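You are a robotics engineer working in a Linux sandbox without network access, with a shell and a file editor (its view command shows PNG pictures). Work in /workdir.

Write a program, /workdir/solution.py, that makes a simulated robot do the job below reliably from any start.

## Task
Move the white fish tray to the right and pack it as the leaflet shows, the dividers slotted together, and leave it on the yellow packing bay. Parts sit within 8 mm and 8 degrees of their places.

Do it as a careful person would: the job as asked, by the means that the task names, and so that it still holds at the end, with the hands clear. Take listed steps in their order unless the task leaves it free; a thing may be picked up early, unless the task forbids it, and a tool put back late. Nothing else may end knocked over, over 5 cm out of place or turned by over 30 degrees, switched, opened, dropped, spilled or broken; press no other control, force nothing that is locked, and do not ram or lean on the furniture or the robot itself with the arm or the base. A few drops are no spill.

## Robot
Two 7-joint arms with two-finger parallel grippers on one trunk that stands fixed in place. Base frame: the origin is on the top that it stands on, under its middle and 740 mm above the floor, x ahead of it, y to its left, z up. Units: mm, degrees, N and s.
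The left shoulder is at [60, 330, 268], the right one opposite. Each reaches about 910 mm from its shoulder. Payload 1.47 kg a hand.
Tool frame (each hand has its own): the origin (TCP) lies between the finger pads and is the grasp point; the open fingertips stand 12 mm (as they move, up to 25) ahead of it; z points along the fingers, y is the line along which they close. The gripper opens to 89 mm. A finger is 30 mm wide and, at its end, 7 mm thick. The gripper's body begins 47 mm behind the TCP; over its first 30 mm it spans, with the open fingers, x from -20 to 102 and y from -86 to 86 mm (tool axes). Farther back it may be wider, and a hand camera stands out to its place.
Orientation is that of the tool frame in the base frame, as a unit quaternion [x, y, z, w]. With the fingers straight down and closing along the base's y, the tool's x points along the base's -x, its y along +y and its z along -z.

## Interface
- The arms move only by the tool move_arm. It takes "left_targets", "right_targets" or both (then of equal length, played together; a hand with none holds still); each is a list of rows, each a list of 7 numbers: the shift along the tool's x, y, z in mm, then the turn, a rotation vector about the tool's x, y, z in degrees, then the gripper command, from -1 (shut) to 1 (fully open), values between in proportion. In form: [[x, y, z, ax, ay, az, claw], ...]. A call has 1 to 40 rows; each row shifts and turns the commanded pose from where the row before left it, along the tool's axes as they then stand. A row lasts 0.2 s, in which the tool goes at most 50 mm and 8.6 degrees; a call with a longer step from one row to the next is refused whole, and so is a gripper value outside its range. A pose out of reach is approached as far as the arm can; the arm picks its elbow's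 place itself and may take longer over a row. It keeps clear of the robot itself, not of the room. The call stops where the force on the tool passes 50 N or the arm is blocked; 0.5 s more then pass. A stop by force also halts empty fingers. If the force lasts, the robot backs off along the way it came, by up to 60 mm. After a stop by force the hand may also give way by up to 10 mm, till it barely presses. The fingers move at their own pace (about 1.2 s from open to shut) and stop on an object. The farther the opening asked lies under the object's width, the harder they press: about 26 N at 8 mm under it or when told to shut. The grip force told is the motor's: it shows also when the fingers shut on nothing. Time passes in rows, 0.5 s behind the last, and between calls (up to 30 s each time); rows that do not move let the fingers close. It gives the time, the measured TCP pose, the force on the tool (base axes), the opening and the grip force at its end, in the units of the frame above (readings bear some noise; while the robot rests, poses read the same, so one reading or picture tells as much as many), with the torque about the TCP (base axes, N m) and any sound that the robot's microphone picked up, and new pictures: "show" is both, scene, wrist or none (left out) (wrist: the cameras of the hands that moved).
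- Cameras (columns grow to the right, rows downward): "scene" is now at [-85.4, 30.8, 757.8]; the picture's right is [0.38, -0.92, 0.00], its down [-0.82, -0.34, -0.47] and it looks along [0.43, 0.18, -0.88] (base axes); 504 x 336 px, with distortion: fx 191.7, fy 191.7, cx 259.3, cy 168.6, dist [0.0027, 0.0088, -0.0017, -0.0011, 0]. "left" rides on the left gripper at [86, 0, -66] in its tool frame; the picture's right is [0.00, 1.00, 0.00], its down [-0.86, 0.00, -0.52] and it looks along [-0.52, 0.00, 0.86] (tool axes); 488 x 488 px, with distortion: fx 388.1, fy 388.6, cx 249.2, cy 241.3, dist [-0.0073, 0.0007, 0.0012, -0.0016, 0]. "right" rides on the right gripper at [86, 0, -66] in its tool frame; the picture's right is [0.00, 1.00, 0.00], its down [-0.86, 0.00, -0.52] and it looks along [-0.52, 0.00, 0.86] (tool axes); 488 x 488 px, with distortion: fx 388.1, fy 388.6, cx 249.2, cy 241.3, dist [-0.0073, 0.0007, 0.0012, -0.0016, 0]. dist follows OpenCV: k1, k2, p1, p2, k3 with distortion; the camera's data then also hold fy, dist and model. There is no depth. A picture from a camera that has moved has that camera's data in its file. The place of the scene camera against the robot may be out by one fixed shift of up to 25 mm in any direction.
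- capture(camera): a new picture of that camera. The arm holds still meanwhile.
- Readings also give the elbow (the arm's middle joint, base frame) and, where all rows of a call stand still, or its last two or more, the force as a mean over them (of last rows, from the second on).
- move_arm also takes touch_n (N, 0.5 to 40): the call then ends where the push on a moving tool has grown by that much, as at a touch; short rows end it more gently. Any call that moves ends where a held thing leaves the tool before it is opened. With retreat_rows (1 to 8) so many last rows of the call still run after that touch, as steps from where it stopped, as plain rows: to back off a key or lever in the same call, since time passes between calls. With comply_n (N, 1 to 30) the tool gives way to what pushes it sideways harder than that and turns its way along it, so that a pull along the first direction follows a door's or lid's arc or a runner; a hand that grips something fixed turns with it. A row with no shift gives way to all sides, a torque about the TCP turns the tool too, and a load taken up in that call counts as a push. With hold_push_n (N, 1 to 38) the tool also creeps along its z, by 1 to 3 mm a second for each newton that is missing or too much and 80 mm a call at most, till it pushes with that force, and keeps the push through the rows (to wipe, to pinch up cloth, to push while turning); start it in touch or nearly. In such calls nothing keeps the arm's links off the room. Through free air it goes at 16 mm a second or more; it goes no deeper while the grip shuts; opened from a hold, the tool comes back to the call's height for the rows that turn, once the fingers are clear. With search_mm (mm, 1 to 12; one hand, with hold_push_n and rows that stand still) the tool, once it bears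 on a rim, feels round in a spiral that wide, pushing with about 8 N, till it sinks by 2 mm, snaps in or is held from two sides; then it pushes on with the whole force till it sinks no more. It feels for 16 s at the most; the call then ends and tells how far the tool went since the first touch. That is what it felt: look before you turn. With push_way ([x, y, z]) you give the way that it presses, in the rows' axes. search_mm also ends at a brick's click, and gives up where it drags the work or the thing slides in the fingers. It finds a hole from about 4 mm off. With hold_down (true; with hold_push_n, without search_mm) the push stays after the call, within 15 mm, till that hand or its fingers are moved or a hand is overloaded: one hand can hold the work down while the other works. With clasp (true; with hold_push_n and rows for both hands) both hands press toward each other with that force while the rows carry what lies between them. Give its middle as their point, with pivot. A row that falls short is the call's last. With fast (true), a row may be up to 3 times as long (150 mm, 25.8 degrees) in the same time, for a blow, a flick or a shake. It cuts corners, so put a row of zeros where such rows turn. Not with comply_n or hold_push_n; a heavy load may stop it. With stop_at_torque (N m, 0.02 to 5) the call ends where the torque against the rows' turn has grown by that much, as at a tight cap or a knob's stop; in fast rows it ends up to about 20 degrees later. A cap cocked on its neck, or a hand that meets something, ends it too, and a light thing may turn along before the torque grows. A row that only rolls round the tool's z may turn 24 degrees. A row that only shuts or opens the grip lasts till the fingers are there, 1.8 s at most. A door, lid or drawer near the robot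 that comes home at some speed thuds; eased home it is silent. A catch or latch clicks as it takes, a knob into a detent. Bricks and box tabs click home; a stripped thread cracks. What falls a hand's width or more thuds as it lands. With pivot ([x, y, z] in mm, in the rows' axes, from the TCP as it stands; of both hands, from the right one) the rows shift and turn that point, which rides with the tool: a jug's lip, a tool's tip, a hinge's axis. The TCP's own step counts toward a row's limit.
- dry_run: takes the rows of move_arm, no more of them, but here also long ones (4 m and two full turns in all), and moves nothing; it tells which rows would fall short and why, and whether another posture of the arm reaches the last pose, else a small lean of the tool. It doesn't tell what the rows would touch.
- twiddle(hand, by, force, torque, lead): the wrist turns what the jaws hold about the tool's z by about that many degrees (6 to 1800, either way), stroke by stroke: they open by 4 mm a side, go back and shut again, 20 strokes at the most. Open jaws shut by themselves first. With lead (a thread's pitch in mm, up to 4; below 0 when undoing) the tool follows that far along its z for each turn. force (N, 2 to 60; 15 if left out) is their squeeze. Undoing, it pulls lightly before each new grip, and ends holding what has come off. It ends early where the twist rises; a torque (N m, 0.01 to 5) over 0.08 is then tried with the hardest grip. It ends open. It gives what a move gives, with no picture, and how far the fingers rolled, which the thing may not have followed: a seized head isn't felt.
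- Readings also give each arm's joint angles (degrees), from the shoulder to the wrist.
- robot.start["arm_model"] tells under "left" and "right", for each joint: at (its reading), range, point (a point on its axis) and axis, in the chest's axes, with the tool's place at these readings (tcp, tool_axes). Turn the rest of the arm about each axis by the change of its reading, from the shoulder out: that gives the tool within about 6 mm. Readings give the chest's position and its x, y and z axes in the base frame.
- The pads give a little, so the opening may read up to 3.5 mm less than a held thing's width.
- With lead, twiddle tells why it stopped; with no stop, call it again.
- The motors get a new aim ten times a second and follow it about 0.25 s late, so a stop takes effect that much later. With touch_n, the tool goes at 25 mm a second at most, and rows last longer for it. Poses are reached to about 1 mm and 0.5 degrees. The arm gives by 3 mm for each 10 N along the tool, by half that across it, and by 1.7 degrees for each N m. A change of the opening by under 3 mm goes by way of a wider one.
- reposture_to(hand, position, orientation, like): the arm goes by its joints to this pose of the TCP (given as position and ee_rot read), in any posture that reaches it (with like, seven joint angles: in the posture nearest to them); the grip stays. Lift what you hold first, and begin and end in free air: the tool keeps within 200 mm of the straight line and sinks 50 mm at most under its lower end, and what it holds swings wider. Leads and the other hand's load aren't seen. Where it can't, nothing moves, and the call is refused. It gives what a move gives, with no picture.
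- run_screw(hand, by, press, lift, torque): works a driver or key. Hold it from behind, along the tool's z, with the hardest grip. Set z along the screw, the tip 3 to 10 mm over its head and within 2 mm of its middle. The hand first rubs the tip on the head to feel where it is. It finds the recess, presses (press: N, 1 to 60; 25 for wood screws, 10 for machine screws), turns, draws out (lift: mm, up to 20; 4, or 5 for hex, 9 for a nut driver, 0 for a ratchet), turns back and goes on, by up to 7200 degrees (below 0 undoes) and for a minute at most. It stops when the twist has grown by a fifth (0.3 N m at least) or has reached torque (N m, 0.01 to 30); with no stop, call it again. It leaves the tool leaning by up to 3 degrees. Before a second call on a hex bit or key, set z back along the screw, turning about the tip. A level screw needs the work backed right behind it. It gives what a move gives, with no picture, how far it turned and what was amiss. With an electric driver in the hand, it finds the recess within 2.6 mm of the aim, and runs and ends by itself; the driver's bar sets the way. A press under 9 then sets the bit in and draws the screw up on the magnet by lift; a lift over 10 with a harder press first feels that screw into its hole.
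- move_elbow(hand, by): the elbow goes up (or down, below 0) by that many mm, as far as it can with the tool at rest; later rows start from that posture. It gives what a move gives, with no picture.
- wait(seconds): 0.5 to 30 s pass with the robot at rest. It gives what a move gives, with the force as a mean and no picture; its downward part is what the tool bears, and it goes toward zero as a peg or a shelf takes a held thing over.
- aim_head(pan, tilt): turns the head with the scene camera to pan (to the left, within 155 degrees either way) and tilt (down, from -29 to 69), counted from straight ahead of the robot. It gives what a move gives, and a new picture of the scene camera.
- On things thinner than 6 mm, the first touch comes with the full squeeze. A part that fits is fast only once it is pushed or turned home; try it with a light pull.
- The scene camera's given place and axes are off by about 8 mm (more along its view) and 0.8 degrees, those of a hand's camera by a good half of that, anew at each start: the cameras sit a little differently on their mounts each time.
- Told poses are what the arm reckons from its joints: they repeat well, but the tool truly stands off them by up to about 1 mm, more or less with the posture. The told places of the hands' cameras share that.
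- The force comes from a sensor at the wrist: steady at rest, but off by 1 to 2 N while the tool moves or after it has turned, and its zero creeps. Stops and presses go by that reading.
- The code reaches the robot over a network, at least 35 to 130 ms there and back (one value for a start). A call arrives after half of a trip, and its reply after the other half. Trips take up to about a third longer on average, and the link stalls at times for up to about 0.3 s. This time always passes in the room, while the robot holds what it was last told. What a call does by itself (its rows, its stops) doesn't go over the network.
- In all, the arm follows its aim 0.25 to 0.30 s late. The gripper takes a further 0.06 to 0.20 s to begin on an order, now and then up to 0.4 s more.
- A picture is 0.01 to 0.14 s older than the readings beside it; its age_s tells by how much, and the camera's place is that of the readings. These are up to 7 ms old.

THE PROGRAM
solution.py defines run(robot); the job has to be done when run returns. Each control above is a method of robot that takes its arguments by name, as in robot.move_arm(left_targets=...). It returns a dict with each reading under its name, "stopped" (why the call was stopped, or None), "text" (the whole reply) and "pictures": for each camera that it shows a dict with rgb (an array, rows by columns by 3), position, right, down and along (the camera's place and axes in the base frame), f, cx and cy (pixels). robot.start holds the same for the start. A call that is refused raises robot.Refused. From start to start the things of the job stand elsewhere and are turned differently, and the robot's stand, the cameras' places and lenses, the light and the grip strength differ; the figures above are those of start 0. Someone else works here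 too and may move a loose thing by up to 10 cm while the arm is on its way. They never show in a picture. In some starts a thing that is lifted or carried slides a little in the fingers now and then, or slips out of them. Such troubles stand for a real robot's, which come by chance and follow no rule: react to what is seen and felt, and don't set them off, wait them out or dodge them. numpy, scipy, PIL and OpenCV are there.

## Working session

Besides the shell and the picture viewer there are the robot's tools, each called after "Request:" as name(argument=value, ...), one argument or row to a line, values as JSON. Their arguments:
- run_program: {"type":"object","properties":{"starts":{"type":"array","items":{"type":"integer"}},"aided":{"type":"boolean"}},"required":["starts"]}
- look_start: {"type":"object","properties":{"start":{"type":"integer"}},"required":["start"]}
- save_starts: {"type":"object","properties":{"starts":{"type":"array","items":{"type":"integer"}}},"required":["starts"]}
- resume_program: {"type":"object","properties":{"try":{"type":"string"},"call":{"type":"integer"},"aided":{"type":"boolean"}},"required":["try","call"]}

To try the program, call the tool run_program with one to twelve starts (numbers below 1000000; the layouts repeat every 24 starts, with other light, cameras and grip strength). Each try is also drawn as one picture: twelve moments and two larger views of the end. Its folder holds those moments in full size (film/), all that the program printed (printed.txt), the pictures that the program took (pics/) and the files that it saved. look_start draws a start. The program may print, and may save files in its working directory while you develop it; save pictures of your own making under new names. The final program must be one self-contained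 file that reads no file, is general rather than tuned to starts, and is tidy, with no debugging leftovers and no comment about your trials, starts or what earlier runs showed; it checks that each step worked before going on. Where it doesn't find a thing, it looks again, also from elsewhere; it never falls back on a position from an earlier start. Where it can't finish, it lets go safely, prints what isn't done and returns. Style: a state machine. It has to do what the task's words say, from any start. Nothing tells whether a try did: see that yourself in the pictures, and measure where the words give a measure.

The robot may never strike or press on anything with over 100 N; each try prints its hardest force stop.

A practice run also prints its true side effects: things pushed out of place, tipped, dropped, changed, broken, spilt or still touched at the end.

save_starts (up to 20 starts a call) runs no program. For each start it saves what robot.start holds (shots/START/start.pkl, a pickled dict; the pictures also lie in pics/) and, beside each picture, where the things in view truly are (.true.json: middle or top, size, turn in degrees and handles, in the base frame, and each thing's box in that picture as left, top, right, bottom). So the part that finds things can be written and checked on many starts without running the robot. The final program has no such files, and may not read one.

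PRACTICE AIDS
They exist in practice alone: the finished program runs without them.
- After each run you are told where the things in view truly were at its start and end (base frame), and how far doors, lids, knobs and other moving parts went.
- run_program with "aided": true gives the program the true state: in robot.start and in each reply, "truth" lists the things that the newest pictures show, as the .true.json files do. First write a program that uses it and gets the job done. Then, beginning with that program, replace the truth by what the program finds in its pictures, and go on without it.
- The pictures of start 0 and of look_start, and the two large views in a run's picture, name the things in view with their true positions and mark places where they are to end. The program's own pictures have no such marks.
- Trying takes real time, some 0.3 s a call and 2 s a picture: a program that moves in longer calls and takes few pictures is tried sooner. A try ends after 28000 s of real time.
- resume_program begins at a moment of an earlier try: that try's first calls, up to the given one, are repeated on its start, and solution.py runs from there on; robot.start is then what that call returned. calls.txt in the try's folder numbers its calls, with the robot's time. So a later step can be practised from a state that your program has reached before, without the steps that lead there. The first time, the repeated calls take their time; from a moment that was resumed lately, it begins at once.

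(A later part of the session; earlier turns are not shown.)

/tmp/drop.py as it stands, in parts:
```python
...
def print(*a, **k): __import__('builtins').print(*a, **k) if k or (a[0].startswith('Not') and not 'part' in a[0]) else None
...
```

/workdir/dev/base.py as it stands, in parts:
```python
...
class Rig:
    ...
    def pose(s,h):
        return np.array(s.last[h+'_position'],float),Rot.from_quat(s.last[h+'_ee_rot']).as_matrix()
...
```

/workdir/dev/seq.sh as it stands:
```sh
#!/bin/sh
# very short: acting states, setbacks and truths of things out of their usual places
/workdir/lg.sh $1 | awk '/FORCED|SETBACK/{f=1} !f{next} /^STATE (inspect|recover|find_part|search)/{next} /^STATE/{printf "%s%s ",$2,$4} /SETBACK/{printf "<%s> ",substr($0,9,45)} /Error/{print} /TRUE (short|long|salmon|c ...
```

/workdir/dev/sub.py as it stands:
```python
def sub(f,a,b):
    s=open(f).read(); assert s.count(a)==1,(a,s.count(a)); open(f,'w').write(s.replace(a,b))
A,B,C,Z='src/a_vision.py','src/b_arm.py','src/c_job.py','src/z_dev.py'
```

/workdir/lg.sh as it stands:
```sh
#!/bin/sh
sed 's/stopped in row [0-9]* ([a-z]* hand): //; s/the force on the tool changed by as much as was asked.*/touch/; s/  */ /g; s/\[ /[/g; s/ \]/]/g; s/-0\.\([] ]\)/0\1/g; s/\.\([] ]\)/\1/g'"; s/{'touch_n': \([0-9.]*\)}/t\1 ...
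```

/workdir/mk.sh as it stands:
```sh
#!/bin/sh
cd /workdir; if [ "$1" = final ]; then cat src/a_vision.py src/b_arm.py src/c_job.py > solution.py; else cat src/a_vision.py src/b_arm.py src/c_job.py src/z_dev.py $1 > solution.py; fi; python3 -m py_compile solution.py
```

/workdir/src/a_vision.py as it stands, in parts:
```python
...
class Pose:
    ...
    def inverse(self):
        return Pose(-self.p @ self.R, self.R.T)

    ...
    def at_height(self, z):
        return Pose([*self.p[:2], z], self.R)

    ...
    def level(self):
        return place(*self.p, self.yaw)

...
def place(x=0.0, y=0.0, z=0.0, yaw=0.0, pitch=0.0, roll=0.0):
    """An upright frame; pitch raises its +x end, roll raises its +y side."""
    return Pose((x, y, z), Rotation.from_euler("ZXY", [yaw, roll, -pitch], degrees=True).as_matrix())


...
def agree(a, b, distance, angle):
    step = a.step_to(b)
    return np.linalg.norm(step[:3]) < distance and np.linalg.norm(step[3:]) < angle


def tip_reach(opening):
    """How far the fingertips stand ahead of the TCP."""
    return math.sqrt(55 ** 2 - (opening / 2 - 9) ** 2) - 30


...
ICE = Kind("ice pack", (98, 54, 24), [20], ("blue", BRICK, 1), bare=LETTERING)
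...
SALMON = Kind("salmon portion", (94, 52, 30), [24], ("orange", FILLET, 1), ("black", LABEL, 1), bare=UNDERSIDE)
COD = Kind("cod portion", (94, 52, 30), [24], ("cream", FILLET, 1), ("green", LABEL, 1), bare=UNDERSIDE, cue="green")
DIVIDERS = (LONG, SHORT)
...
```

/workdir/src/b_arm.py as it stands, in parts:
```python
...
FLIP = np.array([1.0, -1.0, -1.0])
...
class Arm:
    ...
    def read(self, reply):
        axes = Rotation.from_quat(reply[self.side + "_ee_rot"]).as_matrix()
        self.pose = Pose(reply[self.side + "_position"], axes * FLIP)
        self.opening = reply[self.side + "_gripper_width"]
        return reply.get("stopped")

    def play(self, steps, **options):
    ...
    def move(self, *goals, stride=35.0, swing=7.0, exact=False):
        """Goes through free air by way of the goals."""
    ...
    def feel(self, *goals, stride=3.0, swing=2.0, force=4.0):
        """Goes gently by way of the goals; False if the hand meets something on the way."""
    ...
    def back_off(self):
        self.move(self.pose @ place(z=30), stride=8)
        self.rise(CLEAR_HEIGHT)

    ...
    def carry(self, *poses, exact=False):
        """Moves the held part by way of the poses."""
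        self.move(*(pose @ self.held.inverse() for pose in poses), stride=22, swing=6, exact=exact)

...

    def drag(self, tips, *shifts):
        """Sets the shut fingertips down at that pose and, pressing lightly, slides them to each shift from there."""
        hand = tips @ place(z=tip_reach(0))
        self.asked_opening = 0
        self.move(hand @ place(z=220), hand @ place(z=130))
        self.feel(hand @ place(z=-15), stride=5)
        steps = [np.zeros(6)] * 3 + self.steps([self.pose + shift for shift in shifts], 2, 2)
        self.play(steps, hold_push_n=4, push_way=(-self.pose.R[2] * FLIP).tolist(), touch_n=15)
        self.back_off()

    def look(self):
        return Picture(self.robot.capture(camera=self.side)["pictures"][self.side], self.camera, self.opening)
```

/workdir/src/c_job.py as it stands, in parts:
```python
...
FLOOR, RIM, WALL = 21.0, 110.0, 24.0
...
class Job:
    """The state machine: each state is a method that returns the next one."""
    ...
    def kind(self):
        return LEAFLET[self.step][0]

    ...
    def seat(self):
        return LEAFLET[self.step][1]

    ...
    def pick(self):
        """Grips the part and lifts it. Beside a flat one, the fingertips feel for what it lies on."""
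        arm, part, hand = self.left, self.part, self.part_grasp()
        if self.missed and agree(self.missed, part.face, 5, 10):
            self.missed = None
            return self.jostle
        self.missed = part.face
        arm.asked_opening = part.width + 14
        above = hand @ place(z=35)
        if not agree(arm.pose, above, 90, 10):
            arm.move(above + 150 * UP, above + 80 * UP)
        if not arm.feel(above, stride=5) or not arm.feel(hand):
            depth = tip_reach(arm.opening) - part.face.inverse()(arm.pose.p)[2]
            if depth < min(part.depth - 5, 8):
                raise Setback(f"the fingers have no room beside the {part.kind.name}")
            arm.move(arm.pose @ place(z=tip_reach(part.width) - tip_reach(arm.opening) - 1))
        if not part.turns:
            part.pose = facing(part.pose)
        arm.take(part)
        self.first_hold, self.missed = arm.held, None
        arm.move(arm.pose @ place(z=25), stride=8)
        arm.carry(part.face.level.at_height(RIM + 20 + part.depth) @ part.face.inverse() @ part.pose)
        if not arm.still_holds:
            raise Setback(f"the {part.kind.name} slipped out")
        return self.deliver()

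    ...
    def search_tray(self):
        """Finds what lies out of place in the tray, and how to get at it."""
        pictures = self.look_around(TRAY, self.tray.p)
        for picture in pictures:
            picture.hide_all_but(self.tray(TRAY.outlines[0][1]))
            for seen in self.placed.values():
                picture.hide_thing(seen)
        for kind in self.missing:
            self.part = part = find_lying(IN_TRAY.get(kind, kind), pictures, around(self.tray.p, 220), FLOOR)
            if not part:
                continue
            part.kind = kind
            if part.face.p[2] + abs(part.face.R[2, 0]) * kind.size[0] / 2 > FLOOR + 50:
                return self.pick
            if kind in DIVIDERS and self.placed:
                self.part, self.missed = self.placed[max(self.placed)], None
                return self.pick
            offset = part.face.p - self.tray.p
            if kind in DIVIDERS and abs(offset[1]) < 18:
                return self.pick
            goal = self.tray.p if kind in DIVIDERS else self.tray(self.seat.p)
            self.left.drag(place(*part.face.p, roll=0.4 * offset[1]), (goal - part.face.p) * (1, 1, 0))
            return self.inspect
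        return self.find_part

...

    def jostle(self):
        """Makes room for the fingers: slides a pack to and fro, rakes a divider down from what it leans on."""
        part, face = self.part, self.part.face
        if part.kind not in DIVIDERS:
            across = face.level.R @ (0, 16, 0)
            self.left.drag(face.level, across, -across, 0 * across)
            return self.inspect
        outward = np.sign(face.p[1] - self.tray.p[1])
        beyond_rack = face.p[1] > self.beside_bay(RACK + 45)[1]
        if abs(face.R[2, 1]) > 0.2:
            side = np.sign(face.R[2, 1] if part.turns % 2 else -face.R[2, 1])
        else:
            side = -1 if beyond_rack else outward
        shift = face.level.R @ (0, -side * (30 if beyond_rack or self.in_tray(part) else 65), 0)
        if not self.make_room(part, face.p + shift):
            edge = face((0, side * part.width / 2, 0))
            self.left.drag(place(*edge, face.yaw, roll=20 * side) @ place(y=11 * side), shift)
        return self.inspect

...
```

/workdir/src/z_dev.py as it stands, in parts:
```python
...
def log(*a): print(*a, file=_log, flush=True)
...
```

Request:
run_program(
  starts=[15,0,1,3,5,6,8,11,14,17],
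  aided=true,
)

```text
start 15: the program ran to its end; ended at 655 s after 328 calls; force stops 0; side effects: none; picture: runs/022_start15/film.png
truly, at the start (base frame, mm): yellow packing bay top [315.0, 275.0, 0.0], turned 90.0 degrees; white fish tray middle [302.0, 22.0, 55.0], turned 178.0 degrees; long divider middle [335.0, 471.0, 41.0], turned -180.0 degrees; short divider middle [335.0, 505.0, 41.0], turned -180.0 degrees; short divider middle [335.0, 539.0, 41.0], turned -180.0 degrees; salmon portion middle [477.0, 612.0, 15.0], turned -170.0 degrees; cod portion middle [331.0, 736.0, 15.0], turned 171.0 degrees; small ice pack middle [480.0, 722.0, 12.0], turned 165.0 degrees; salmon portion middle [207.0, 612.0, 15.0], turned 178.0 degrees; cod portion middle [331.0, 629.0, 15.0], turned -179.0 degrees; small ice pack middle [211.0, 707.0, 12.0], turned 178.0 degrees; leaflet middle [12.0, 647.0, 133.0], turned 83.0 degrees
truly, at the end (base frame, mm): yellow packing bay top [315.0, 275.0, 0.0], turned 90.0 degrees; white fish tray middle [341.0, 276.0, 55.0], turned -180.0 degrees; long divider middle [343.0, 276.0, 56.0], turned 180.0 degrees; short divider middle [285.0, 277.0, 56.0], turned -90.0 degrees; short divider middle [401.0, 276.0, 56.0], turned -90.0 degrees; salmon portion middle [477.0, 612.0, 15.0], turned -170.0 degrees; cod portion middle [331.0, 736.0, 15.0], turned 171.0 degrees; small ice pack middle [480.0, 722.0, 12.0], turned 165.0 degrees; salmon portion middle [207.0, 612.0, 15.0], turned 178.0 degrees; cod portion middle [331.0, 629.0, 15.0], turned -179.0 degrees; small ice pack middle [211.0, 707.0, 12.0], turned 178.0 degrees

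start 0: the program ran to its end; ended at 1175 s after 644 calls; force stops 0; side effects: none; picture: runs/022_start0/film.png
truly, at the start (base frame, mm): yellow packing bay top [315.0, 275.0, 0.0], turned 90.0 degrees; white fish tray middle [318.0, -71.0, 55.0], turned -171.0 degrees; long divider middle [336.0, 452.0, 35.0], turned -177.0 degrees; short divider middle [335.0, 505.0, 41.0], turned -180.0 degrees; short divider middle [335.0, 539.0, 41.0], turned -180.0 degrees; salmon portion middle [475.0, 602.0, 15.0], turned 172.0 degrees; cod portion middle [322.0, 745.0, 15.0], turned -171.0 degrees; small ice pack middle [459.0, 733.0, 12.0], turned 160.0 degrees; cod portion middle [340.0, 609.0, 15.0], turned -168.0 degrees
truly, at the end (base frame, mm): yellow packing bay top [315.0, 275.0, 0.0], turned 90.0 degrees; white fish tray middle [341.0, 277.0, 55.0], turned -180.0 degrees; long divider middle [341.0, -154.0, 35.0], turned 180.0 degrees; short divider middle [347.0, 271.0, 23.0], turned 128.0 degrees; short divider middle [341.0, -88.0, 2.0], turned -172.0 degrees; salmon portion middle [475.0, 602.0, 15.0], turned 172.0 degrees; cod portion middle [322.0, 745.0, 15.0], turned -171.0 degrees; small ice pack middle [459.0, 733.0, 12.0], turned 160.0 degrees; salmon portion middle [177.0, 612.0, 15.0], turned -178.0 degrees; cod portion middle [340.0, 609.0, 15.0], turned -168.0 degrees; small ice pack middle [184.0, 740.0, 12.0], turned -176.0 degrees

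start 1: the program ran to its end; ended at 291 s after 156 calls; force stops 0; side effects: none; picture: runs/022_start1/film.png
truly, at the start (base frame, mm): yellow packing bay top [315.0, 275.0, 0.0], turned 90.0 degrees; white fish tray middle [288.0, -43.0, 55.0], turned -164.0 degrees; long divider middle [335.0, 471.0, 41.0], turned -180.0 degrees; short divider middle [335.0, 505.0, 41.0], turned -180.0 degrees; short divider middle [335.0, 539.0, 41.0], turned -180.0 degrees; salmon portion middle [451.0, 602.0, 15.0], turned 175.0 degrees; cod portion middle [337.0, 719.0, 15.0], turned 175.0 degrees; small ice pack middle [461.0, 693.0, 12.0], turned 174.0 degrees; salmon portion middle [189.0, 593.0, 15.0], turned -169.0 degrees; cod portion middle [317.0, 635.0, 15.0], turned 177.0 degrees; small ice pack middle [212.0, 726.0, 12.0], turned -175.0 degrees; leaflet middle [1.0, 631.0, 133.0], turned 88.0 degrees
truly, at the end (base frame, mm): yellow packing bay top [315.0, 275.0, 0.0], turned 90.0 degrees; white fish tray middle [343.0, 278.0, 55.0], turned 180.0 degrees; long divider middle [342.0, 279.0, 56.0], turned -180.0 degrees; short divider middle [400.0, 280.0, 56.0], turned -90.0 degrees; short divider middle [283.0, 278.0, 56.0], turned -90.0 degrees; salmon portion middle [451.0, 602.0, 15.0], turned 175.0 degrees; cod portion middle [337.0, 719.0, 15.0], turned 175.0 degrees; small ice pack middle [447.0, 530.0, 28.0], turned -180.0 degrees; salmon portion middle [189.0, 593.0, 15.0], turned -169.0 degrees; cod portion middle [317.0, 635.0, 15.0], turned 177.0 degrees; small ice pack middle [342.0, 221.0, 33.0], turned -180.0 degrees

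start 3: the program ran to its end; ended at 548 s after 289 calls; force stops 0; side effects: none; picture: runs/022_start3/film.png
truly, at the start (base frame, mm): yellow packing bay top [315.0, 275.0, 0.0], turned 90.0 degrees; white fish tray middle [301.0, 62.0, 55.0], turned -168.0 degrees; long divider middle [335.0, 471.0, 41.0], turned -180.0 degrees; short divider middle [335.0, 505.0, 41.0], turned -180.0 degrees; short divider middle [335.0, 539.0, 41.0], turned -180.0 degrees; salmon portion middle [485.0, 612.0, 15.0], turned 168.0 degrees; cod portion middle [334.0, 737.0, 15.0], turned 167.0 degrees; small ice pack middle [481.0, 705.0, 12.0], turned 178.0 degrees; salmon portion middle [188.0, 606.0, 15.0], turned 173.0 degrees; cod portion middle [317.0, 606.0, 15.0], turned -179.0 degrees; small ice pack middle [203.0, 714.0, 12.0], turned -143.0 degrees; leaflet middle [1.0, 665.0, 133.0], turned 96.0 degrees
truly, at the end (base frame, mm): white fish tray middle [342.0, 277.0, 55.0], turned -180.0 degrees; long divider middle [342.0, 277.0, 56.0], turned -180.0 degrees; short divider middle [400.0, 278.0, 56.0], turned -89.0 degrees; short divider middle [283.0, 277.0, 56.0], turned -90.0 degrees; salmon portion middle [485.0, 612.0, 15.0], turned 168.0 degrees; cod portion middle [334.0, 737.0, 15.0], turned 167.0 degrees; small ice pack middle [341.0, 220.0, 33.0], turned -180.0 degrees; salmon portion middle [188.0, 606.0, 15.0], turned 173.0 degrees; cod portion middle [317.0, 606.0, 15.0], turned -179.0 degrees; small ice pack middle [204.0, 715.0, 12.0], turned -143.0 degrees

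start 5: the program ran to its end; ended at 326 s after 174 calls; force stops 0; side effects: none; picture: runs/022_start5/film.png
truly, at the start (base frame, mm): yellow packing bay top [365.0, 275.0, 0.0], turned 90.0 degrees; white fish tray middle [336.0, -58.0, 55.0], turned -164.0 degrees; long divider middle [385.0, 471.0, 41.0], turned -180.0 degrees; short divider middle [385.0, 505.0, 41.0], turned -180.0 degrees; short divider middle [385.0, 539.0, 41.0], turned -180.0 degrees; salmon portion middle [515.0, 614.0, 15.0], turned -177.0 degrees; cod portion middle [372.0, 726.0, 15.0], turned 171.0 degrees; small ice pack middle [528.0, 722.0, 12.0], turned 155.0 degrees; salmon portion middle [233.0, 610.0, 15.0], turned -180.0 degrees; cod portion middle [361.0, 602.0, 15.0], turned 180.0 degrees; small ice pack middle [230.0, 731.0, 12.0], turned 170.0 degrees; leaflet middle [40.0, 638.0, 133.0], turned 94.0 degrees
truly, at the end (base frame, mm): yellow packing bay top [365.0, 275.0, 0.0], turned 90.0 degrees; white fish tray middle [366.0, 276.0, 55.0], turned 180.0 degrees; long divider middle [366.0, 273.0, 56.0], turned -179.0 degrees; short divider middle [424.0, 274.0, 56.0], turned -90.0 degrees; short divider middle [307.0, 273.0, 56.0], turned -91.0 degrees; salmon portion middle [515.0, 614.0, 15.0], turned -177.0 degrees; cod portion middle [372.0, 726.0, 15.0], turned 171.0 degrees; small ice pack middle [366.0, 220.0, 33.0], turned 180.0 degrees; salmon portion middle [233.0, 610.0, 15.0], turned -180.0 degrees; cod portion middle [361.0, 602.0, 15.0], turned 180.0 degrees; small ice pack middle [293.0, 437.0, 27.0], turned -167.0 degrees

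start 6: the program ran to its end; ended at 469 s after 260 calls; force stops 0; side effects: none; picture: runs/022_start6/film.png
truly, at the start (base frame, mm): yellow packing bay top [315.0, 275.0, 0.0], turned 90.0 degrees; white fish tray middle [272.0, 78.0, 55.0], turned -176.0 degrees; long divider middle [333.0, 449.0, 35.0], turned -176.0 degrees; short divider middle [335.0, 505.0, 41.0], turned -180.0 degrees; short divider middle [335.0, 539.0, 41.0], turned -180.0 degrees; salmon portion middle [480.0, 596.0, 15.0], turned 168.0 degrees; cod portion middle [323.0, 720.0, 15.0], turned -178.0 degrees; small ice pack middle [479.0, 701.0, 12.0], turned 154.0 degrees; salmon portion middle [203.0, 606.0, 15.0], turned -178.0 degrees; cod portion middle [321.0, 599.0, 15.0], turned -177.0 degrees; small ice pack middle [203.0, 729.0, 12.0], turned -180.0 degrees; leaflet middle [9.0, 614.0, 133.0], turned 85.0 degrees
truly, at the end (base frame, mm): white fish tray middle [341.0, 277.0, 55.0], turned 180.0 degrees; long divider middle [342.0, 277.0, 56.0], turned -180.0 degrees; short divider middle [401.0, 278.0, 56.0], turned -90.0 degrees; short divider middle [283.0, 277.0, 56.0], turned -90.0 degrees; salmon portion middle [458.0, 221.0, 36.0], turned 180.0 degrees; cod portion middle [323.0, 720.0, 15.0], turned -178.0 degrees; small ice pack middle [343.0, 221.0, 33.0], turned -180.0 degrees; salmon portion middle [203.0, 606.0, 15.0], turned -178.0 degrees; cod portion middle [321.0, 599.0, 15.0], turned -177.0 degrees; small ice pack middle [342.0, 335.0, 33.0], turned -179.0 degrees

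start 8: the program ran to its end; ended at 514 s after 289 calls; force stops 0; side effects: none; picture: runs/022_start8/film.png
truly, at the start (base frame, mm): yellow packing bay top [365.0, 225.0, 0.0], turned 90.0 degrees; white fish tray middle [262.0, -82.0, 55.0], turned -179.0 degrees; long divider middle [416.0, 398.0, 35.0], turned -173.0 degrees; short divider middle [385.0, 455.0, 41.0], turned -180.0 degrees; short divider middle [385.0, 489.0, 41.0], turned -180.0 degrees; salmon portion middle [509.0, 547.0, 15.0], turned 172.0 degrees; cod portion middle [392.0, 656.0, 15.0], turned -180.0 degrees; small ice pack middle [535.0, 642.0, 12.0], turned 169.0 degrees; salmon portion middle [249.0, 544.0, 15.0], turned -168.0 degrees; cod portion middle [391.0, 577.0, 15.0], turned 179.0 degrees; small ice pack middle [251.0, 631.0, 12.0], turned 179.0 degrees; leaflet middle [45.0, 617.0, 133.0], turned 85.0 degrees
truly, at the end (base frame, mm): white fish tray middle [366.0, 227.0, 55.0], turned 180.0 degrees; long divider middle [370.0, 227.0, 56.0], turned 180.0 degrees; short divider middle [428.0, 226.0, 56.0], turned -90.0 degrees; short divider middle [311.0, 227.0, 56.0], turned -91.0 degrees; salmon portion middle [500.0, 417.0, 15.0], turned -102.0 degrees; cod portion middle [392.0, 656.0, 15.0], turned -180.0 degrees; small ice pack middle [364.0, 290.0, 33.0], turned 180.0 degrees; salmon portion middle [482.0, 168.0, 36.0], turned 179.0 degrees; cod portion middle [391.0, 577.0, 15.0], turned 179.0 degrees; small ice pack middle [368.0, 177.0, 33.0], turned -179.0 degrees

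start 11: the program ran to its end; ended at 436 s after 243 calls; force stops 0; side effects: none; picture: runs/022_start11/film.png
truly, at the start (base frame, mm): yellow packing bay top [315.0, 275.0, 0.0], turned 90.0 degrees; white fish tray middle [332.0, -31.0, 55.0], turned -177.0 degrees; long divider middle [335.0, 471.0, 41.0], turned -180.0 degrees; short divider middle [335.0, 505.0, 41.0], turned -180.0 degrees; short divider middle [335.0, 539.0, 41.0], turned -180.0 degrees; salmon portion middle [483.0, 604.0, 15.0], turned -164.0 degrees; cod portion middle [329.0, 713.0, 15.0], turned -158.0 degrees; small ice pack middle [480.0, 727.0, 12.0], turned 179.0 degrees; salmon portion middle [185.0, 607.0, 15.0], turned -176.0 degrees; cod portion middle [355.0, 609.0, 15.0], turned -176.0 degrees; small ice pack middle [192.0, 711.0, 12.0], turned 170.0 degrees; leaflet middle [20.0, 661.0, 133.0], turned 90.0 degrees
truly, at the end (base frame, mm): white fish tray middle [341.0, 275.0, 55.0], turned 180.0 degrees; long divider middle [341.0, 276.0, 56.0], turned 180.0 degrees; short divider middle [400.0, 276.0, 56.0], turned -90.0 degrees; short divider middle [282.0, 276.0, 56.0], turned -90.0 degrees; salmon portion middle [457.0, 221.0, 36.0], turned 180.0 degrees; cod portion middle [457.0, 331.0, 36.0], turned 179.0 degrees; small ice pack middle [341.0, 333.0, 33.0], turned 180.0 degrees; salmon portion middle [223.0, 333.0, 36.0], turned -180.0 degrees; cod portion middle [414.0, 436.0, 27.0], turned 176.0 degrees; small ice pack middle [340.0, 219.0, 33.0], turned 180.0 degrees

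start 14: the program ran to its end; ended at 293 s after 154 calls; force stops 0; side effects: none; picture: runs/022_start14/film.png
truly, at the start (base frame, mm): yellow packing bay top [365.0, 225.0, 0.0], turned 90.0 degrees; white fish tray middle [320.0, -47.0, 55.0], turned 161.0 degrees; long divider middle [385.0, 421.0, 41.0], turned -180.0 degrees; short divider middle [385.0, 455.0, 41.0], turned -180.0 degrees; short divider middle [385.0, 489.0, 41.0], turned -180.0 degrees; salmon portion middle [511.0, 561.0, 15.0], turned 176.0 degrees; cod portion middle [383.0, 676.0, 15.0], turned -147.0 degrees; small ice pack middle [530.0, 672.0, 12.0], turned 168.0 degrees; salmon portion middle [253.0, 552.0, 15.0], turned -178.0 degrees; cod portion middle [380.0, 560.0, 15.0], turned -177.0 degrees; small ice pack middle [248.0, 644.0, 12.0], turned 174.0 degrees; leaflet middle [62.0, 615.0, 133.0], turned 84.0 degrees
truly, at the end (base frame, mm): yellow packing bay top [365.0, 225.0, 0.0], turned 90.0 degrees; white fish tray middle [366.0, 227.0, 55.0], turned -180.0 degrees; long divider middle [366.0, 226.0, 56.0], turned -180.0 degrees; short divider middle [425.0, 226.0, 56.0], turned -90.0 degrees; short divider middle [307.0, 226.0, 56.0], turned -90.0 degrees; salmon portion middle [511.0, 561.0, 15.0], turned 176.0 degrees; cod portion middle [383.0, 676.0, 15.0], turned -147.0 degrees; small ice pack middle [365.0, 169.0, 33.0], turned 179.0 degrees; salmon portion middle [253.0, 552.0, 15.0], turned -178.0 degrees; cod portion middle [380.0, 560.0, 15.0], turned -177.0 degrees; small ice pack middle [248.0, 644.0, 12.0], turned 174.0 degrees

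start 17: the program ran to its end; ended at 703 s after 368 calls; force stops 0; side effects: none; picture: runs/022_start17/film.png
truly, at the start (base frame, mm): yellow packing bay top [365.0, 275.0, 0.0], turned 90.0 degrees; white fish tray middle [287.0, 24.0, 55.0], turned 173.0 degrees; long divider middle [401.0, 448.0, 35.0], turned -173.0 degrees; short divider middle [385.0, 505.0, 41.0], turned -180.0 degrees; short divider middle [385.0, 539.0, 41.0], turned -180.0 degrees; salmon portion middle [515.0, 602.0, 15.0], turned 155.0 degrees; cod portion middle [372.0, 736.0, 15.0], turned 169.0 degrees; small ice pack middle [508.0, 714.0, 12.0], turned -180.0 degrees; salmon portion middle [250.0, 607.0, 15.0], turned -175.0 degrees; cod portion middle [390.0, 609.0, 15.0], turned -179.0 degrees; leaflet middle [56.0, 672.0, 133.0], turned 91.0 degrees
truly, at the end (base frame, mm): white fish tray middle [367.0, 277.0, 55.0], turned -180.0 degrees; long divider middle [367.0, 274.0, 56.0], turned 179.0 degrees; short divider middle [425.0, 273.0, 56.0], turned -93.0 degrees; short divider middle [308.0, 274.0, 56.0], turned -90.0 degrees; salmon portion middle [515.0, 602.0, 15.0], turned 155.0 degrees; cod portion middle [372.0, 736.0, 15.0], turned 169.0 degrees; small ice pack middle [370.0, 336.0, 33.0], turned 152.0 degrees; salmon portion middle [250.0, 607.0, 15.0], turned -175.0 degrees; cod portion middle [390.0, 609.0, 15.0], turned -179.0 degrees; small ice pack middle [369.0, 226.0, 33.0], turned -180.0 degrees
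```

```bash
cd /workdir && for s in 3 6 8 17 0; do echo == $s; dev/seq.sh 022_start$s 1100; done; for s in 1 5 8 11; do tail -1 runs/022_start$s/calls.txt; done; ./lg.sh 022_start8 | sed 's/ j \[[^]]*\]//' | awk '/STATE lay_in/{c++; n=0} (c==1||c==2)&&n++<15' | cut -c1-150
```

```text
== 3
<the held thing left the tool (forced)> sm[438 436 25 -1 35] move_tray3 sm[438 436 25 0 33] sm[203 714 12 37 0] pick3 <the fingers have no room beside the ice pack> pick3 jostle3 sm[440 437 12 16 0] jostle3 pick3 <the fingers have no room beside the ice pack> pick3 jostle3 sm[446 422 12 16 0] pick3 lay_in3 sm[342 136 140 0 4] sm[204 715 12 37 0] sm[342 134 33 0 0] move_tray3 sm[348 204 33 0 0] sm[204 715 12 37 0] sm[341 220 33 0 0] finish4 

== 6
<the held thing left the tool (forced)> sa[507 452 15 4 0] move_tray5 sm[350 143 33 0 0] sm[349 258 33 1 0] sm[343 159 33 0 0] sm[342 273 33 1 0] pick5 lay_in5 sa[459 160 142 0 4] sa[458 160 49 0 5] sa[203 606 15 2 0] sa[458 159 36 0 0] move_tray5 sa[465 205 37 0 0] sm[350 205 34 0 0] sm[349 320 33 1 0] sa[457 221 37 0 0] sm[342 221 34 0 0] sa[203 606 15 2 0] sm[342 335 33 1 0] finish6 

== 8
<the held thing left the tool (forced)> sa[501 410 15 75 180] sm[364 281 33 -1 0] sm[365 169 33 -1 0] move_tray5 sm[369 275 33 1 0] sm[374 162 33 1 0] sa[500 415 15 77 180] sm[365 288 33 0 0] sm[369 176 33 1 0] sm[363 290 33 0 0] sm[367 178 33 1 0] sa[500 417 15 78 180] sa[249 544 15 12 0] pick5 lay_in5 sa[484 172 148 0 5] sa[482 170 52 0 5] sa[500 417 15 78 180] sa[482 168 36 -1 0] finish6 

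== 17
<the held thing left the tool (forced)> sm[372 329 33 -26 180] sm[414 297 33 -28 180] sm[409 190 33 -1 0] move_tray1 sm[378 315 33 -27 180] sm[375 207 33 1 0] sm[372 331 33 -27 180] sm[369 224 33 0 0] sm[413 294 33 -29 180] sm[408 186 33 -2 0] move_tray1 sm[377 317 33 -27 180] sm[375 209 33 0 0] sm[371 333 33 -27 180] sm[368 225 33 0 0] sm[411 295 33 -29 180] sm[407 187 33 -2 0] move_tray1 sm[378 320 33 -28 180] sm[376 211 33 0 0] sm[371 337 33 -28 180] sm[369 227 33 -1 0] sm[421 366 33 -27 180] sm[420 257 33 1 0] move_tray1 sm[381 321 33 -28 180] sm[378 210 33 0 0] sm[371 337 33 -28 180] sm[368 226 33 0 0] finish5 

== 0
<the held thing left the tool (forced)> sh[321 223 64 11 86] pick2 <the fingers have no room beside the short div> sh[319 223 63 11 87] pick2 jostle2 sh[316 252 62 9 90] move_tray2 sh[326 214 62 9 88] sh[319 229 62 8 88] sh[317 229 62 9 88] pick2 hand_over2 set_aside2 lo[307 101 96 -4 33] sh[368 105 95 108 33] sh[338 -66 35 0 0] move_tray2 lo[335 240 96 12 33] sh[393 259 95 122 32] lo[329 256 96 12 33] sh[386 275 95 122 32] pick0 set_aside0 lo[351 -165 5 93 90] sh[342 -111 43 0 1] sh[341 -88 2 8 90] move_tray0 pick0 hand_over0 set_aside0 lo[341 -154 35 0 0] sh[373 276 23 117 90] pick0 <the fingers have no room beside the short div> pick0 jostle0 sh[345 266 23 127 90] pick0 <the fingers have no room beside the short div> pick0 jostle0 sh[370 282 23 126 90] sh[341 -88 2 8 90] move_tray0 sh[356 255 23 128 90] sh[347 270 23 128 90] pick0 <the fingers have no room beside the short div> pick0 jostle0 sh[369 287 23 128 90] sh[341 -88 2 8 90] move_tray0 sh[355 255 23 128 90] sh[347 271 23 128 90] pick0 <the fingers have no room beside the short div> pick0 jostle0 sh[371 288 23 128 90] sh[341

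156 291.4 s capture
174 326.2 s capture
289 513.8 s capture
243 436.3 s capture
STATE lay_in step 3 cpu 8
 #143 move l 22 258.5 [365.4 173.9 161.7 -0.1 0.1 -4] F [0.2 0.2 -1.2] w 53.9 19.4 
 #144 snap036_right_lay_in.pkl
 TRUE small ice pack [366 172 143 0 4]
 fit fish tray [365.5 228.3 0 0 0 0] step [0 0.1 0 0 0 0] match 0.81 view 1.00 ERR [0.5 1.3 0 0] 
 #145 snap037_left_lay_in.pkl
 fit ice pack [366.2 171.9 130.6 -0.2 1.1 -4.1] step [0.2 0.2 0 -0.1 -0.6 -0.1] match 0.99 view 0.73 ERR [0 0.7 -0.4 -0.2] 
 #146 move l 2 259.8 [365.3 174.2 149.1 -0.1 -1 -3.9] F [0.3 -0.2 -1.2] w 53.9 19.7 
 #147 move l 26 t4.0 265.6 [365.5 174 70.9 -0.1 -1.1 -3.8] F [-0.2 0.3 -1] w 53.9 18.9 
 #148 snap038_right_lay_in.pkl
 TRUE small ice pack [366 172 52 0 4]
 fit fish tray [365.4 228.2 0 0 0 0] step [-0.1 -0.1 0 0 0 0] match 0.79 view 1.00 ERR [0.4 1.2 0 0] 
 #149 move l 2 266.9 [365.6 174.1 71 -0.1 -1.1 -3.9] F [0 0 0.1] w 58.3 0.2 
 #150 move l 4 268.3 [366.5 175.7 100.5 0 -1 -3.9] F [0.1 0.2 0.2] w 58.3 0.0 
 #151 move l 5 269.9 [366 176 200.9 -0.1 -1 -3.8] F [0.1 0.2 0] w 58.3 0.2 
STATE lay_in step 4 cpu 9
 #164 move l 19 293.5 [366.8 282.1 159.2 -0.3 0.2 3.9] F [0 0.2 -1.3] w 53.9 22.0 
 #165 snap043_right_lay_in.pkl
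 TRUE small ice pack [367 283 140 0 4]
 fit fish tray [365.4 228.4 0 0 0 0] step [0 0 0 0 0 0] match 0.76 view 1.00 ERR [0.4 1.4 0 0] 
 #166 snap044_left_lay_in.pkl
 fit ice pack [367.5 284.1 127.9 -0.4 0.7 3.8] step [0.6 -0.1 0.2 -0.4 -0.6 -0.3] match 1.00 view 0.72 ERR [0.3 0.4 -0.1 -0.4] 
 #167 move l 2 294.7 [365.9 282.9 149.2 0.1 -0.6 4.2] F [0.1 0.4 -1.2] w 53.9 21.4 
 #168 move l 1 295.5 [364.9 282.7 149.9 -0.5 -0.2 3.7] F [0.1 0.3 -1] w 53.9 21.3 
 #169 move l 26 t4.0 301.3 [364.1 282.7 71.1 -0.5 -0.7 3.4] F [0.1 -0.1 -1] w 53.9 22.3 
 #170 snap045_right_lay_in.pkl
 TRUE small ice pack [364 283 52 0 4]
 fit fish tray [365.4 228.5 0 0 0 0] step [0 0.1 0 0 0 0] match 0.73 view 1.00 ERR [0.4 1.5 0 0] 
 #171 move l 2 302.8 [364 282.7 71.2 -0.5 -0.7 3.4] F [-0.2 0 -0.1] w 59.2 0.1 
 #172 move l 4 304.2 [365.1 280.3 101.3 -0.5 -0.7 3.4] F [-0.2 0 0.1] w 59.2 0.1 
```

```bash
cd /workdir && python3 - <<'E'
import sys; sys.path[:0]=['dev']
from sub import *
s=open(B).read(); a=s.index('    def drag('); b=s.index('    def look(')
open(B,'w').write(s[:a]+'''    def drag(self, start, *goals):
        """Sets the shut fingertips down at the start and, pressing lightly, slides them by way of the goals."""
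        hand = start @ place(z=tip_reach(0))
        self.asked_opening = 0
        self.move(hand @ place(z=220), hand @ place(z=130))
        self.feel(hand @ place(z=-15), stride=5)
        steps = self.steps([goal @ start.inverse() @ self.pose for goal in goals], 2, 2)
        self.play([np.zeros(6)] * 3 + steps, hold_push_n=4, push_way=(-self.pose.R[2] * FLIP).tolist(), touch_n=15)
        self.back_off()

'''+s[b:])
sub(C,"""            offset = part.face.p - self.tray.p
            if kind in DIVIDERS and abs(offset[1]) < 18:
                return self.pick
            goal = self.tray.p if kind in DIVIDERS else self.tray(self.seat.p)
            self.left.drag(place(*part.face.p, roll=0.4 * offset[1]), (goal - part.face.p) * (1, 1, 0))
            return self.inspect
""","""            if kind in DIVIDERS and abs(part.face.p[1] - self.tray.p[1]) < 18:
                return self.pick
            return self.nudge
""")
sub(C,'''    def jostle(self):''','''    def nudge(self):
        """Slides a pack to the middle of its cell, or a flat divider to the middle of the tray."""
        face = self.part.face.level
        if self.part.kind in DIVIDERS:
            aside = face.p[1] - self.tray.p[1]
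            start = place(*face.p, roll=0.25 * aside) + (0, -0.25 * aside, 0)
            self.left.drag(start, start + (self.tray.p - face.p) * (1, 1, 0))
        elif agree(face.at_height(FLOOR), self.tray @ self.seat, 50, 91):
            self.left.drag(face, (self.tray @ self.seat).at_height(face.p[2]))
        else:
            print(f"The {self.part.kind.name} lies in another cell, where the fingers cannot grip it")
            return self.finish
        return self.inspect

    def jostle(self):''')
sub(C,"""            across = face.level.R @ (0, 16, 0)
            self.left.drag(face.level, across, -across, 0 * across)
""","""            self.left.drag(*(face.level @ place(y=across) for across in (0, 16, -16, 0)))
""")
sub(C,"""            edge = face((0, side * part.width / 2, 0))
            self.left.drag(place(*edge, face.yaw, roll=20 * side) @ place(y=11 * side), shift)
""","""            behind = place(*face((0, side * part.width / 2, 0)), face.yaw, roll=20 * side) @ place(y=11 * side)
            self.left.drag(behind, behind + shift)
""")
sub(C,"        arm.carry(part.face.level.at_height(RIM + 20 + part.depth) @ part.face.inverse() @ part.pose)",
"""        height = RIM + part.depth + (110 if part.pose.tilt > 6 else 20)
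        arm.carry(part.face.level.at_height(height) @ part.face.inverse() @ part.pose)""")
E
cat > dev/p2.py <<'E'
_init = Job.__init__
def __init__(self, robot): _init(self, robot); self.fallen = {ICE, SALMON, COD}; self.first = None
Job.__init__ = __init__
_find_part = Job.find_part
def find_part(self):
    if self.first is None: self.first = self.step; log('FORCED')
    return None if self.step > self.first else _find_part(self)
Job.find_part = find_part
E
./mk.sh dev/p2.py; ./lg.sh 022_start3 | sed 's/ j \[[^]]*\]//' | awk '/STATE jostle/{c++; n=0} (c==2)&&n++<22' | grep -v -e fit -e snap | cut -c1-130
```

```text
STATE jostle step 3 cpu 14
 #203 move l 15 372.1 [203.4 709.9 175.7 37.2 0 -0.3] F [0.4 0.5 0.1] w 0.0 22.7 
 #204 move l 30 t4.0 378.3 [204.1 710.2 48.2 37.1 0 -0.1] F [-0.3 -0.3 0.7] w 0.0 22.4 STOP touch
 #205 move l 12 t4.0 379.5 [204 710.1 48.2 37.1 0 -0.1] F [0.2 -0.5 0.3] w 0.0 22.6 STOP touch
 #206 move l 36 {'hold_push_n': 4, 'touch_n': 15} 387.3 [204.6 709.8 48.2 36.6 0.1 0.3] F [1.2 -1.1 3.4] w 0.0 21.8 
 #207 move l 4 388.7 [204.1 710.4 76.8 36.7 0.1 0.3] F [0.4 -0.6 0] w 0.0 22.9 
 #208 move l 7 390.7 [204.1 710 200 36.6 0.1 0.4] F [0.5 -0.2 0] w 0.0 22.3 
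STATE inspect step 3 cpu 14
 #209 move l 17 394.6 [371.2 192.3 423.2 0.3 21.9 -0.1] F [0.4 0.1 1] w 88.8 0.1 
 mount [-2.42, -6.18, 3.29, -0.32, -0.06, 0.29]
```

Request:
resume_program(
  try="022_start5",
  call=174,
  aided=true,
)

```text
start 5: the program ran to its end; ended at 1664 s after 807 calls; force stops 0; side effects: none; picture: runs/023_start5/film.png
truly, at the start (base frame, mm): yellow packing bay top [365.0, 275.0, 0.0], turned 90.0 degrees; white fish tray middle [336.0, -58.0, 55.0], turned -164.0 degrees; long divider middle [385.0, 471.0, 41.0], turned -180.0 degrees; short divider middle [385.0, 505.0, 41.0], turned -180.0 degrees; short divider middle [385.0, 539.0, 41.0], turned -180.0 degrees; salmon portion middle [515.0, 614.0, 15.0], turned -177.0 degrees; cod portion middle [372.0, 726.0, 15.0], turned 171.0 degrees; small ice pack middle [528.0, 722.0, 12.0], turned 155.0 degrees; salmon portion middle [233.0, 610.0, 15.0], turned -180.0 degrees; cod portion middle [361.0, 602.0, 15.0], turned 180.0 degrees; small ice pack middle [230.0, 731.0, 12.0], turned 170.0 degrees; leaflet middle [40.0, 638.0, 133.0], turned 94.0 degrees
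truly, at the end (base frame, mm): yellow packing bay top [365.0, 275.0, 0.0], turned 90.0 degrees; white fish tray middle [366.0, 276.0, 55.0], turned 180.0 degrees; long divider middle [366.0, 273.0, 56.0], turned -179.0 degrees; short divider middle [424.0, 274.0, 56.0], turned -90.0 degrees; short divider middle [307.0, 273.0, 56.0], turned -91.0 degrees; salmon portion middle [515.0, 614.0, 15.0], turned -177.0 degrees; cod portion middle [372.0, 726.0, 15.0], turned 171.0 degrees; small ice pack middle [366.0, 220.0, 33.0], turned 180.0 degrees; salmon portion middle [233.0, 610.0, 15.0], turned -180.0 degrees; cod portion middle [361.0, 602.0, 15.0], turned 180.0 degrees; small ice pack middle [293.0, 437.0, 27.0], turned -167.0 degrees
find_bay: the packing bay is not to be seen
find_bay: the packing bay is not to be seen
find_bay: the packing bay is not to be seen
find_bay: the packing bay is not to be seen
find_bay: the packing bay is not to be seen
find_bay: the packing bay is not to be seen
find_bay: the packing bay is not to be seen
find_bay: the packing bay is not to be seen
find_bay: the packing bay is not to be seen
find_bay: the packing bay is not to be seen
find_bay: the packing bay is not to be seen
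find_bay: the packing bay is not to be seen
find_bay: the packing bay is not to be seen
find_bay: the packing bay is not to be seen
find_bay: the packing bay is not to be seen
find_bay: the packing bay is not to be seen
find_bay: the packing bay is not to be seen
find_bay: the packing bay is not to be seen
find_bay: the packing bay is not to be seen
find_bay: the packing bay is not to be seen
find_bay: the packing bay is not to be seen
find_bay: the packing bay is not to be seen
find_bay: the packing bay is not to be seen
find_bay: the packing bay is not to be seen
find_bay: the packing bay is not to be seen
find_bay: the packing bay is not to be seen
Not done: the tray is not on the packing bay
Not done: part 1 (long divider) is not in its place
Not done: part 2 (short divider) is not in its place
Not done: part 3 (short divider) is not in its place
Not done: part 4 (ice pack) is not in its place
Not done: part 5 (ice pack) is not in its place
Not done: part 6 (salmon portion) is not in its place
Not done: part 7 (salmon portion) is not in its place
Not done: part 8 (cod portion) is not in its place
Not done: part 9 (cod portion) is not in its place
```

Request:
resume_program(
  try="022_start8",
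  call=289,
  aided=true,
)

```text
start 8: the program ran to its end; ended at 2051 s after 924 calls; force stops 0; side effects: none; picture: runs/024_start8/film.png
truly, at the start (base frame, mm): yellow packing bay top [365.0, 225.0, 0.0], turned 90.0 degrees; white fish tray middle [262.0, -82.0, 55.0], turned -179.0 degrees; long divider middle [416.0, 398.0, 35.0], turned -173.0 degrees; short divider middle [385.0, 455.0, 41.0], turned -180.0 degrees; short divider middle [385.0, 489.0, 41.0], turned -180.0 degrees; salmon portion middle [509.0, 547.0, 15.0], turned 172.0 degrees; cod portion middle [392.0, 656.0, 15.0], turned -180.0 degrees; small ice pack middle [535.0, 642.0, 12.0], turned 169.0 degrees; salmon portion middle [249.0, 544.0, 15.0], turned -168.0 degrees; cod portion middle [391.0, 577.0, 15.0], turned 179.0 degrees; small ice pack middle [251.0, 631.0, 12.0], turned 179.0 degrees; leaflet middle [45.0, 617.0, 133.0], turned 85.0 degrees
truly, at the end (base frame, mm): yellow packing bay top [365.0, 225.0, 0.0], turned 90.0 degrees; white fish tray middle [345.0, 226.0, 55.0], turned 180.0 degrees; long divider middle [349.0, 226.0, 56.0], turned 180.0 degrees; short divider middle [407.0, 226.0, 56.0], turned -91.0 degrees; short divider middle [290.0, 226.0, 56.0], turned -91.0 degrees; salmon portion middle [500.0, 420.0, 15.0], turned -101.0 degrees; cod portion middle [392.0, 656.0, 15.0], turned -180.0 degrees; small ice pack middle [349.0, 292.0, 33.0], turned 180.0 degrees; salmon portion middle [463.0, 171.0, 36.0], turned -180.0 degrees; cod portion middle [391.0, 577.0, 15.0], turned 179.0 degrees; small ice pack middle [348.0, 174.0, 33.0], turned 180.0 degrees
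find_bay: the packing bay is not to be seen
find_bay: the packing bay is not to be seen
find_bay: the packing bay is not to be seen
find_bay: the packing bay is not to be seen
find_bay: the packing bay is not to be seen
find_bay: the packing bay is not to be seen
find_bay: the packing bay is not to be seen
find_bay: stopped in row 13 (left hand): the arm was blocked (upper arm on something outside); the commanded pose is now the measured one
find_bay: stopped in row 13 (left hand): the arm was blocked (upper arm on something outside); the commanded pose is now the measured one
search_table: no salmon portion is to be seen
search_table: no salmon portion is to be seen
search_table: no salmon portion is to be seen
search_table: no salmon portion is to be seen
search_table: no salmon portion is to be seen
search_table: no salmon portion is to be seen
search_table: no salmon portion is to be seen
search_table: no salmon portion is to be seen
search_table: no salmon portion is to be seen
search_table: no salmon portion is to be seen
search_table: no salmon portion is to be seen
search_table: no salmon portion is to be seen
search_table: no salmon portion is to be seen
search_table: no salmon portion is to be seen
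search_table: no salmon portion is to be seen
Not done: part 5 (ice pack) is not in its place
Not done: part 7 (salmon portion) is not in its place
Not done: part 8 (cod portion) is not in its place
Not done: part 9 (cod portion) is not in its place
```

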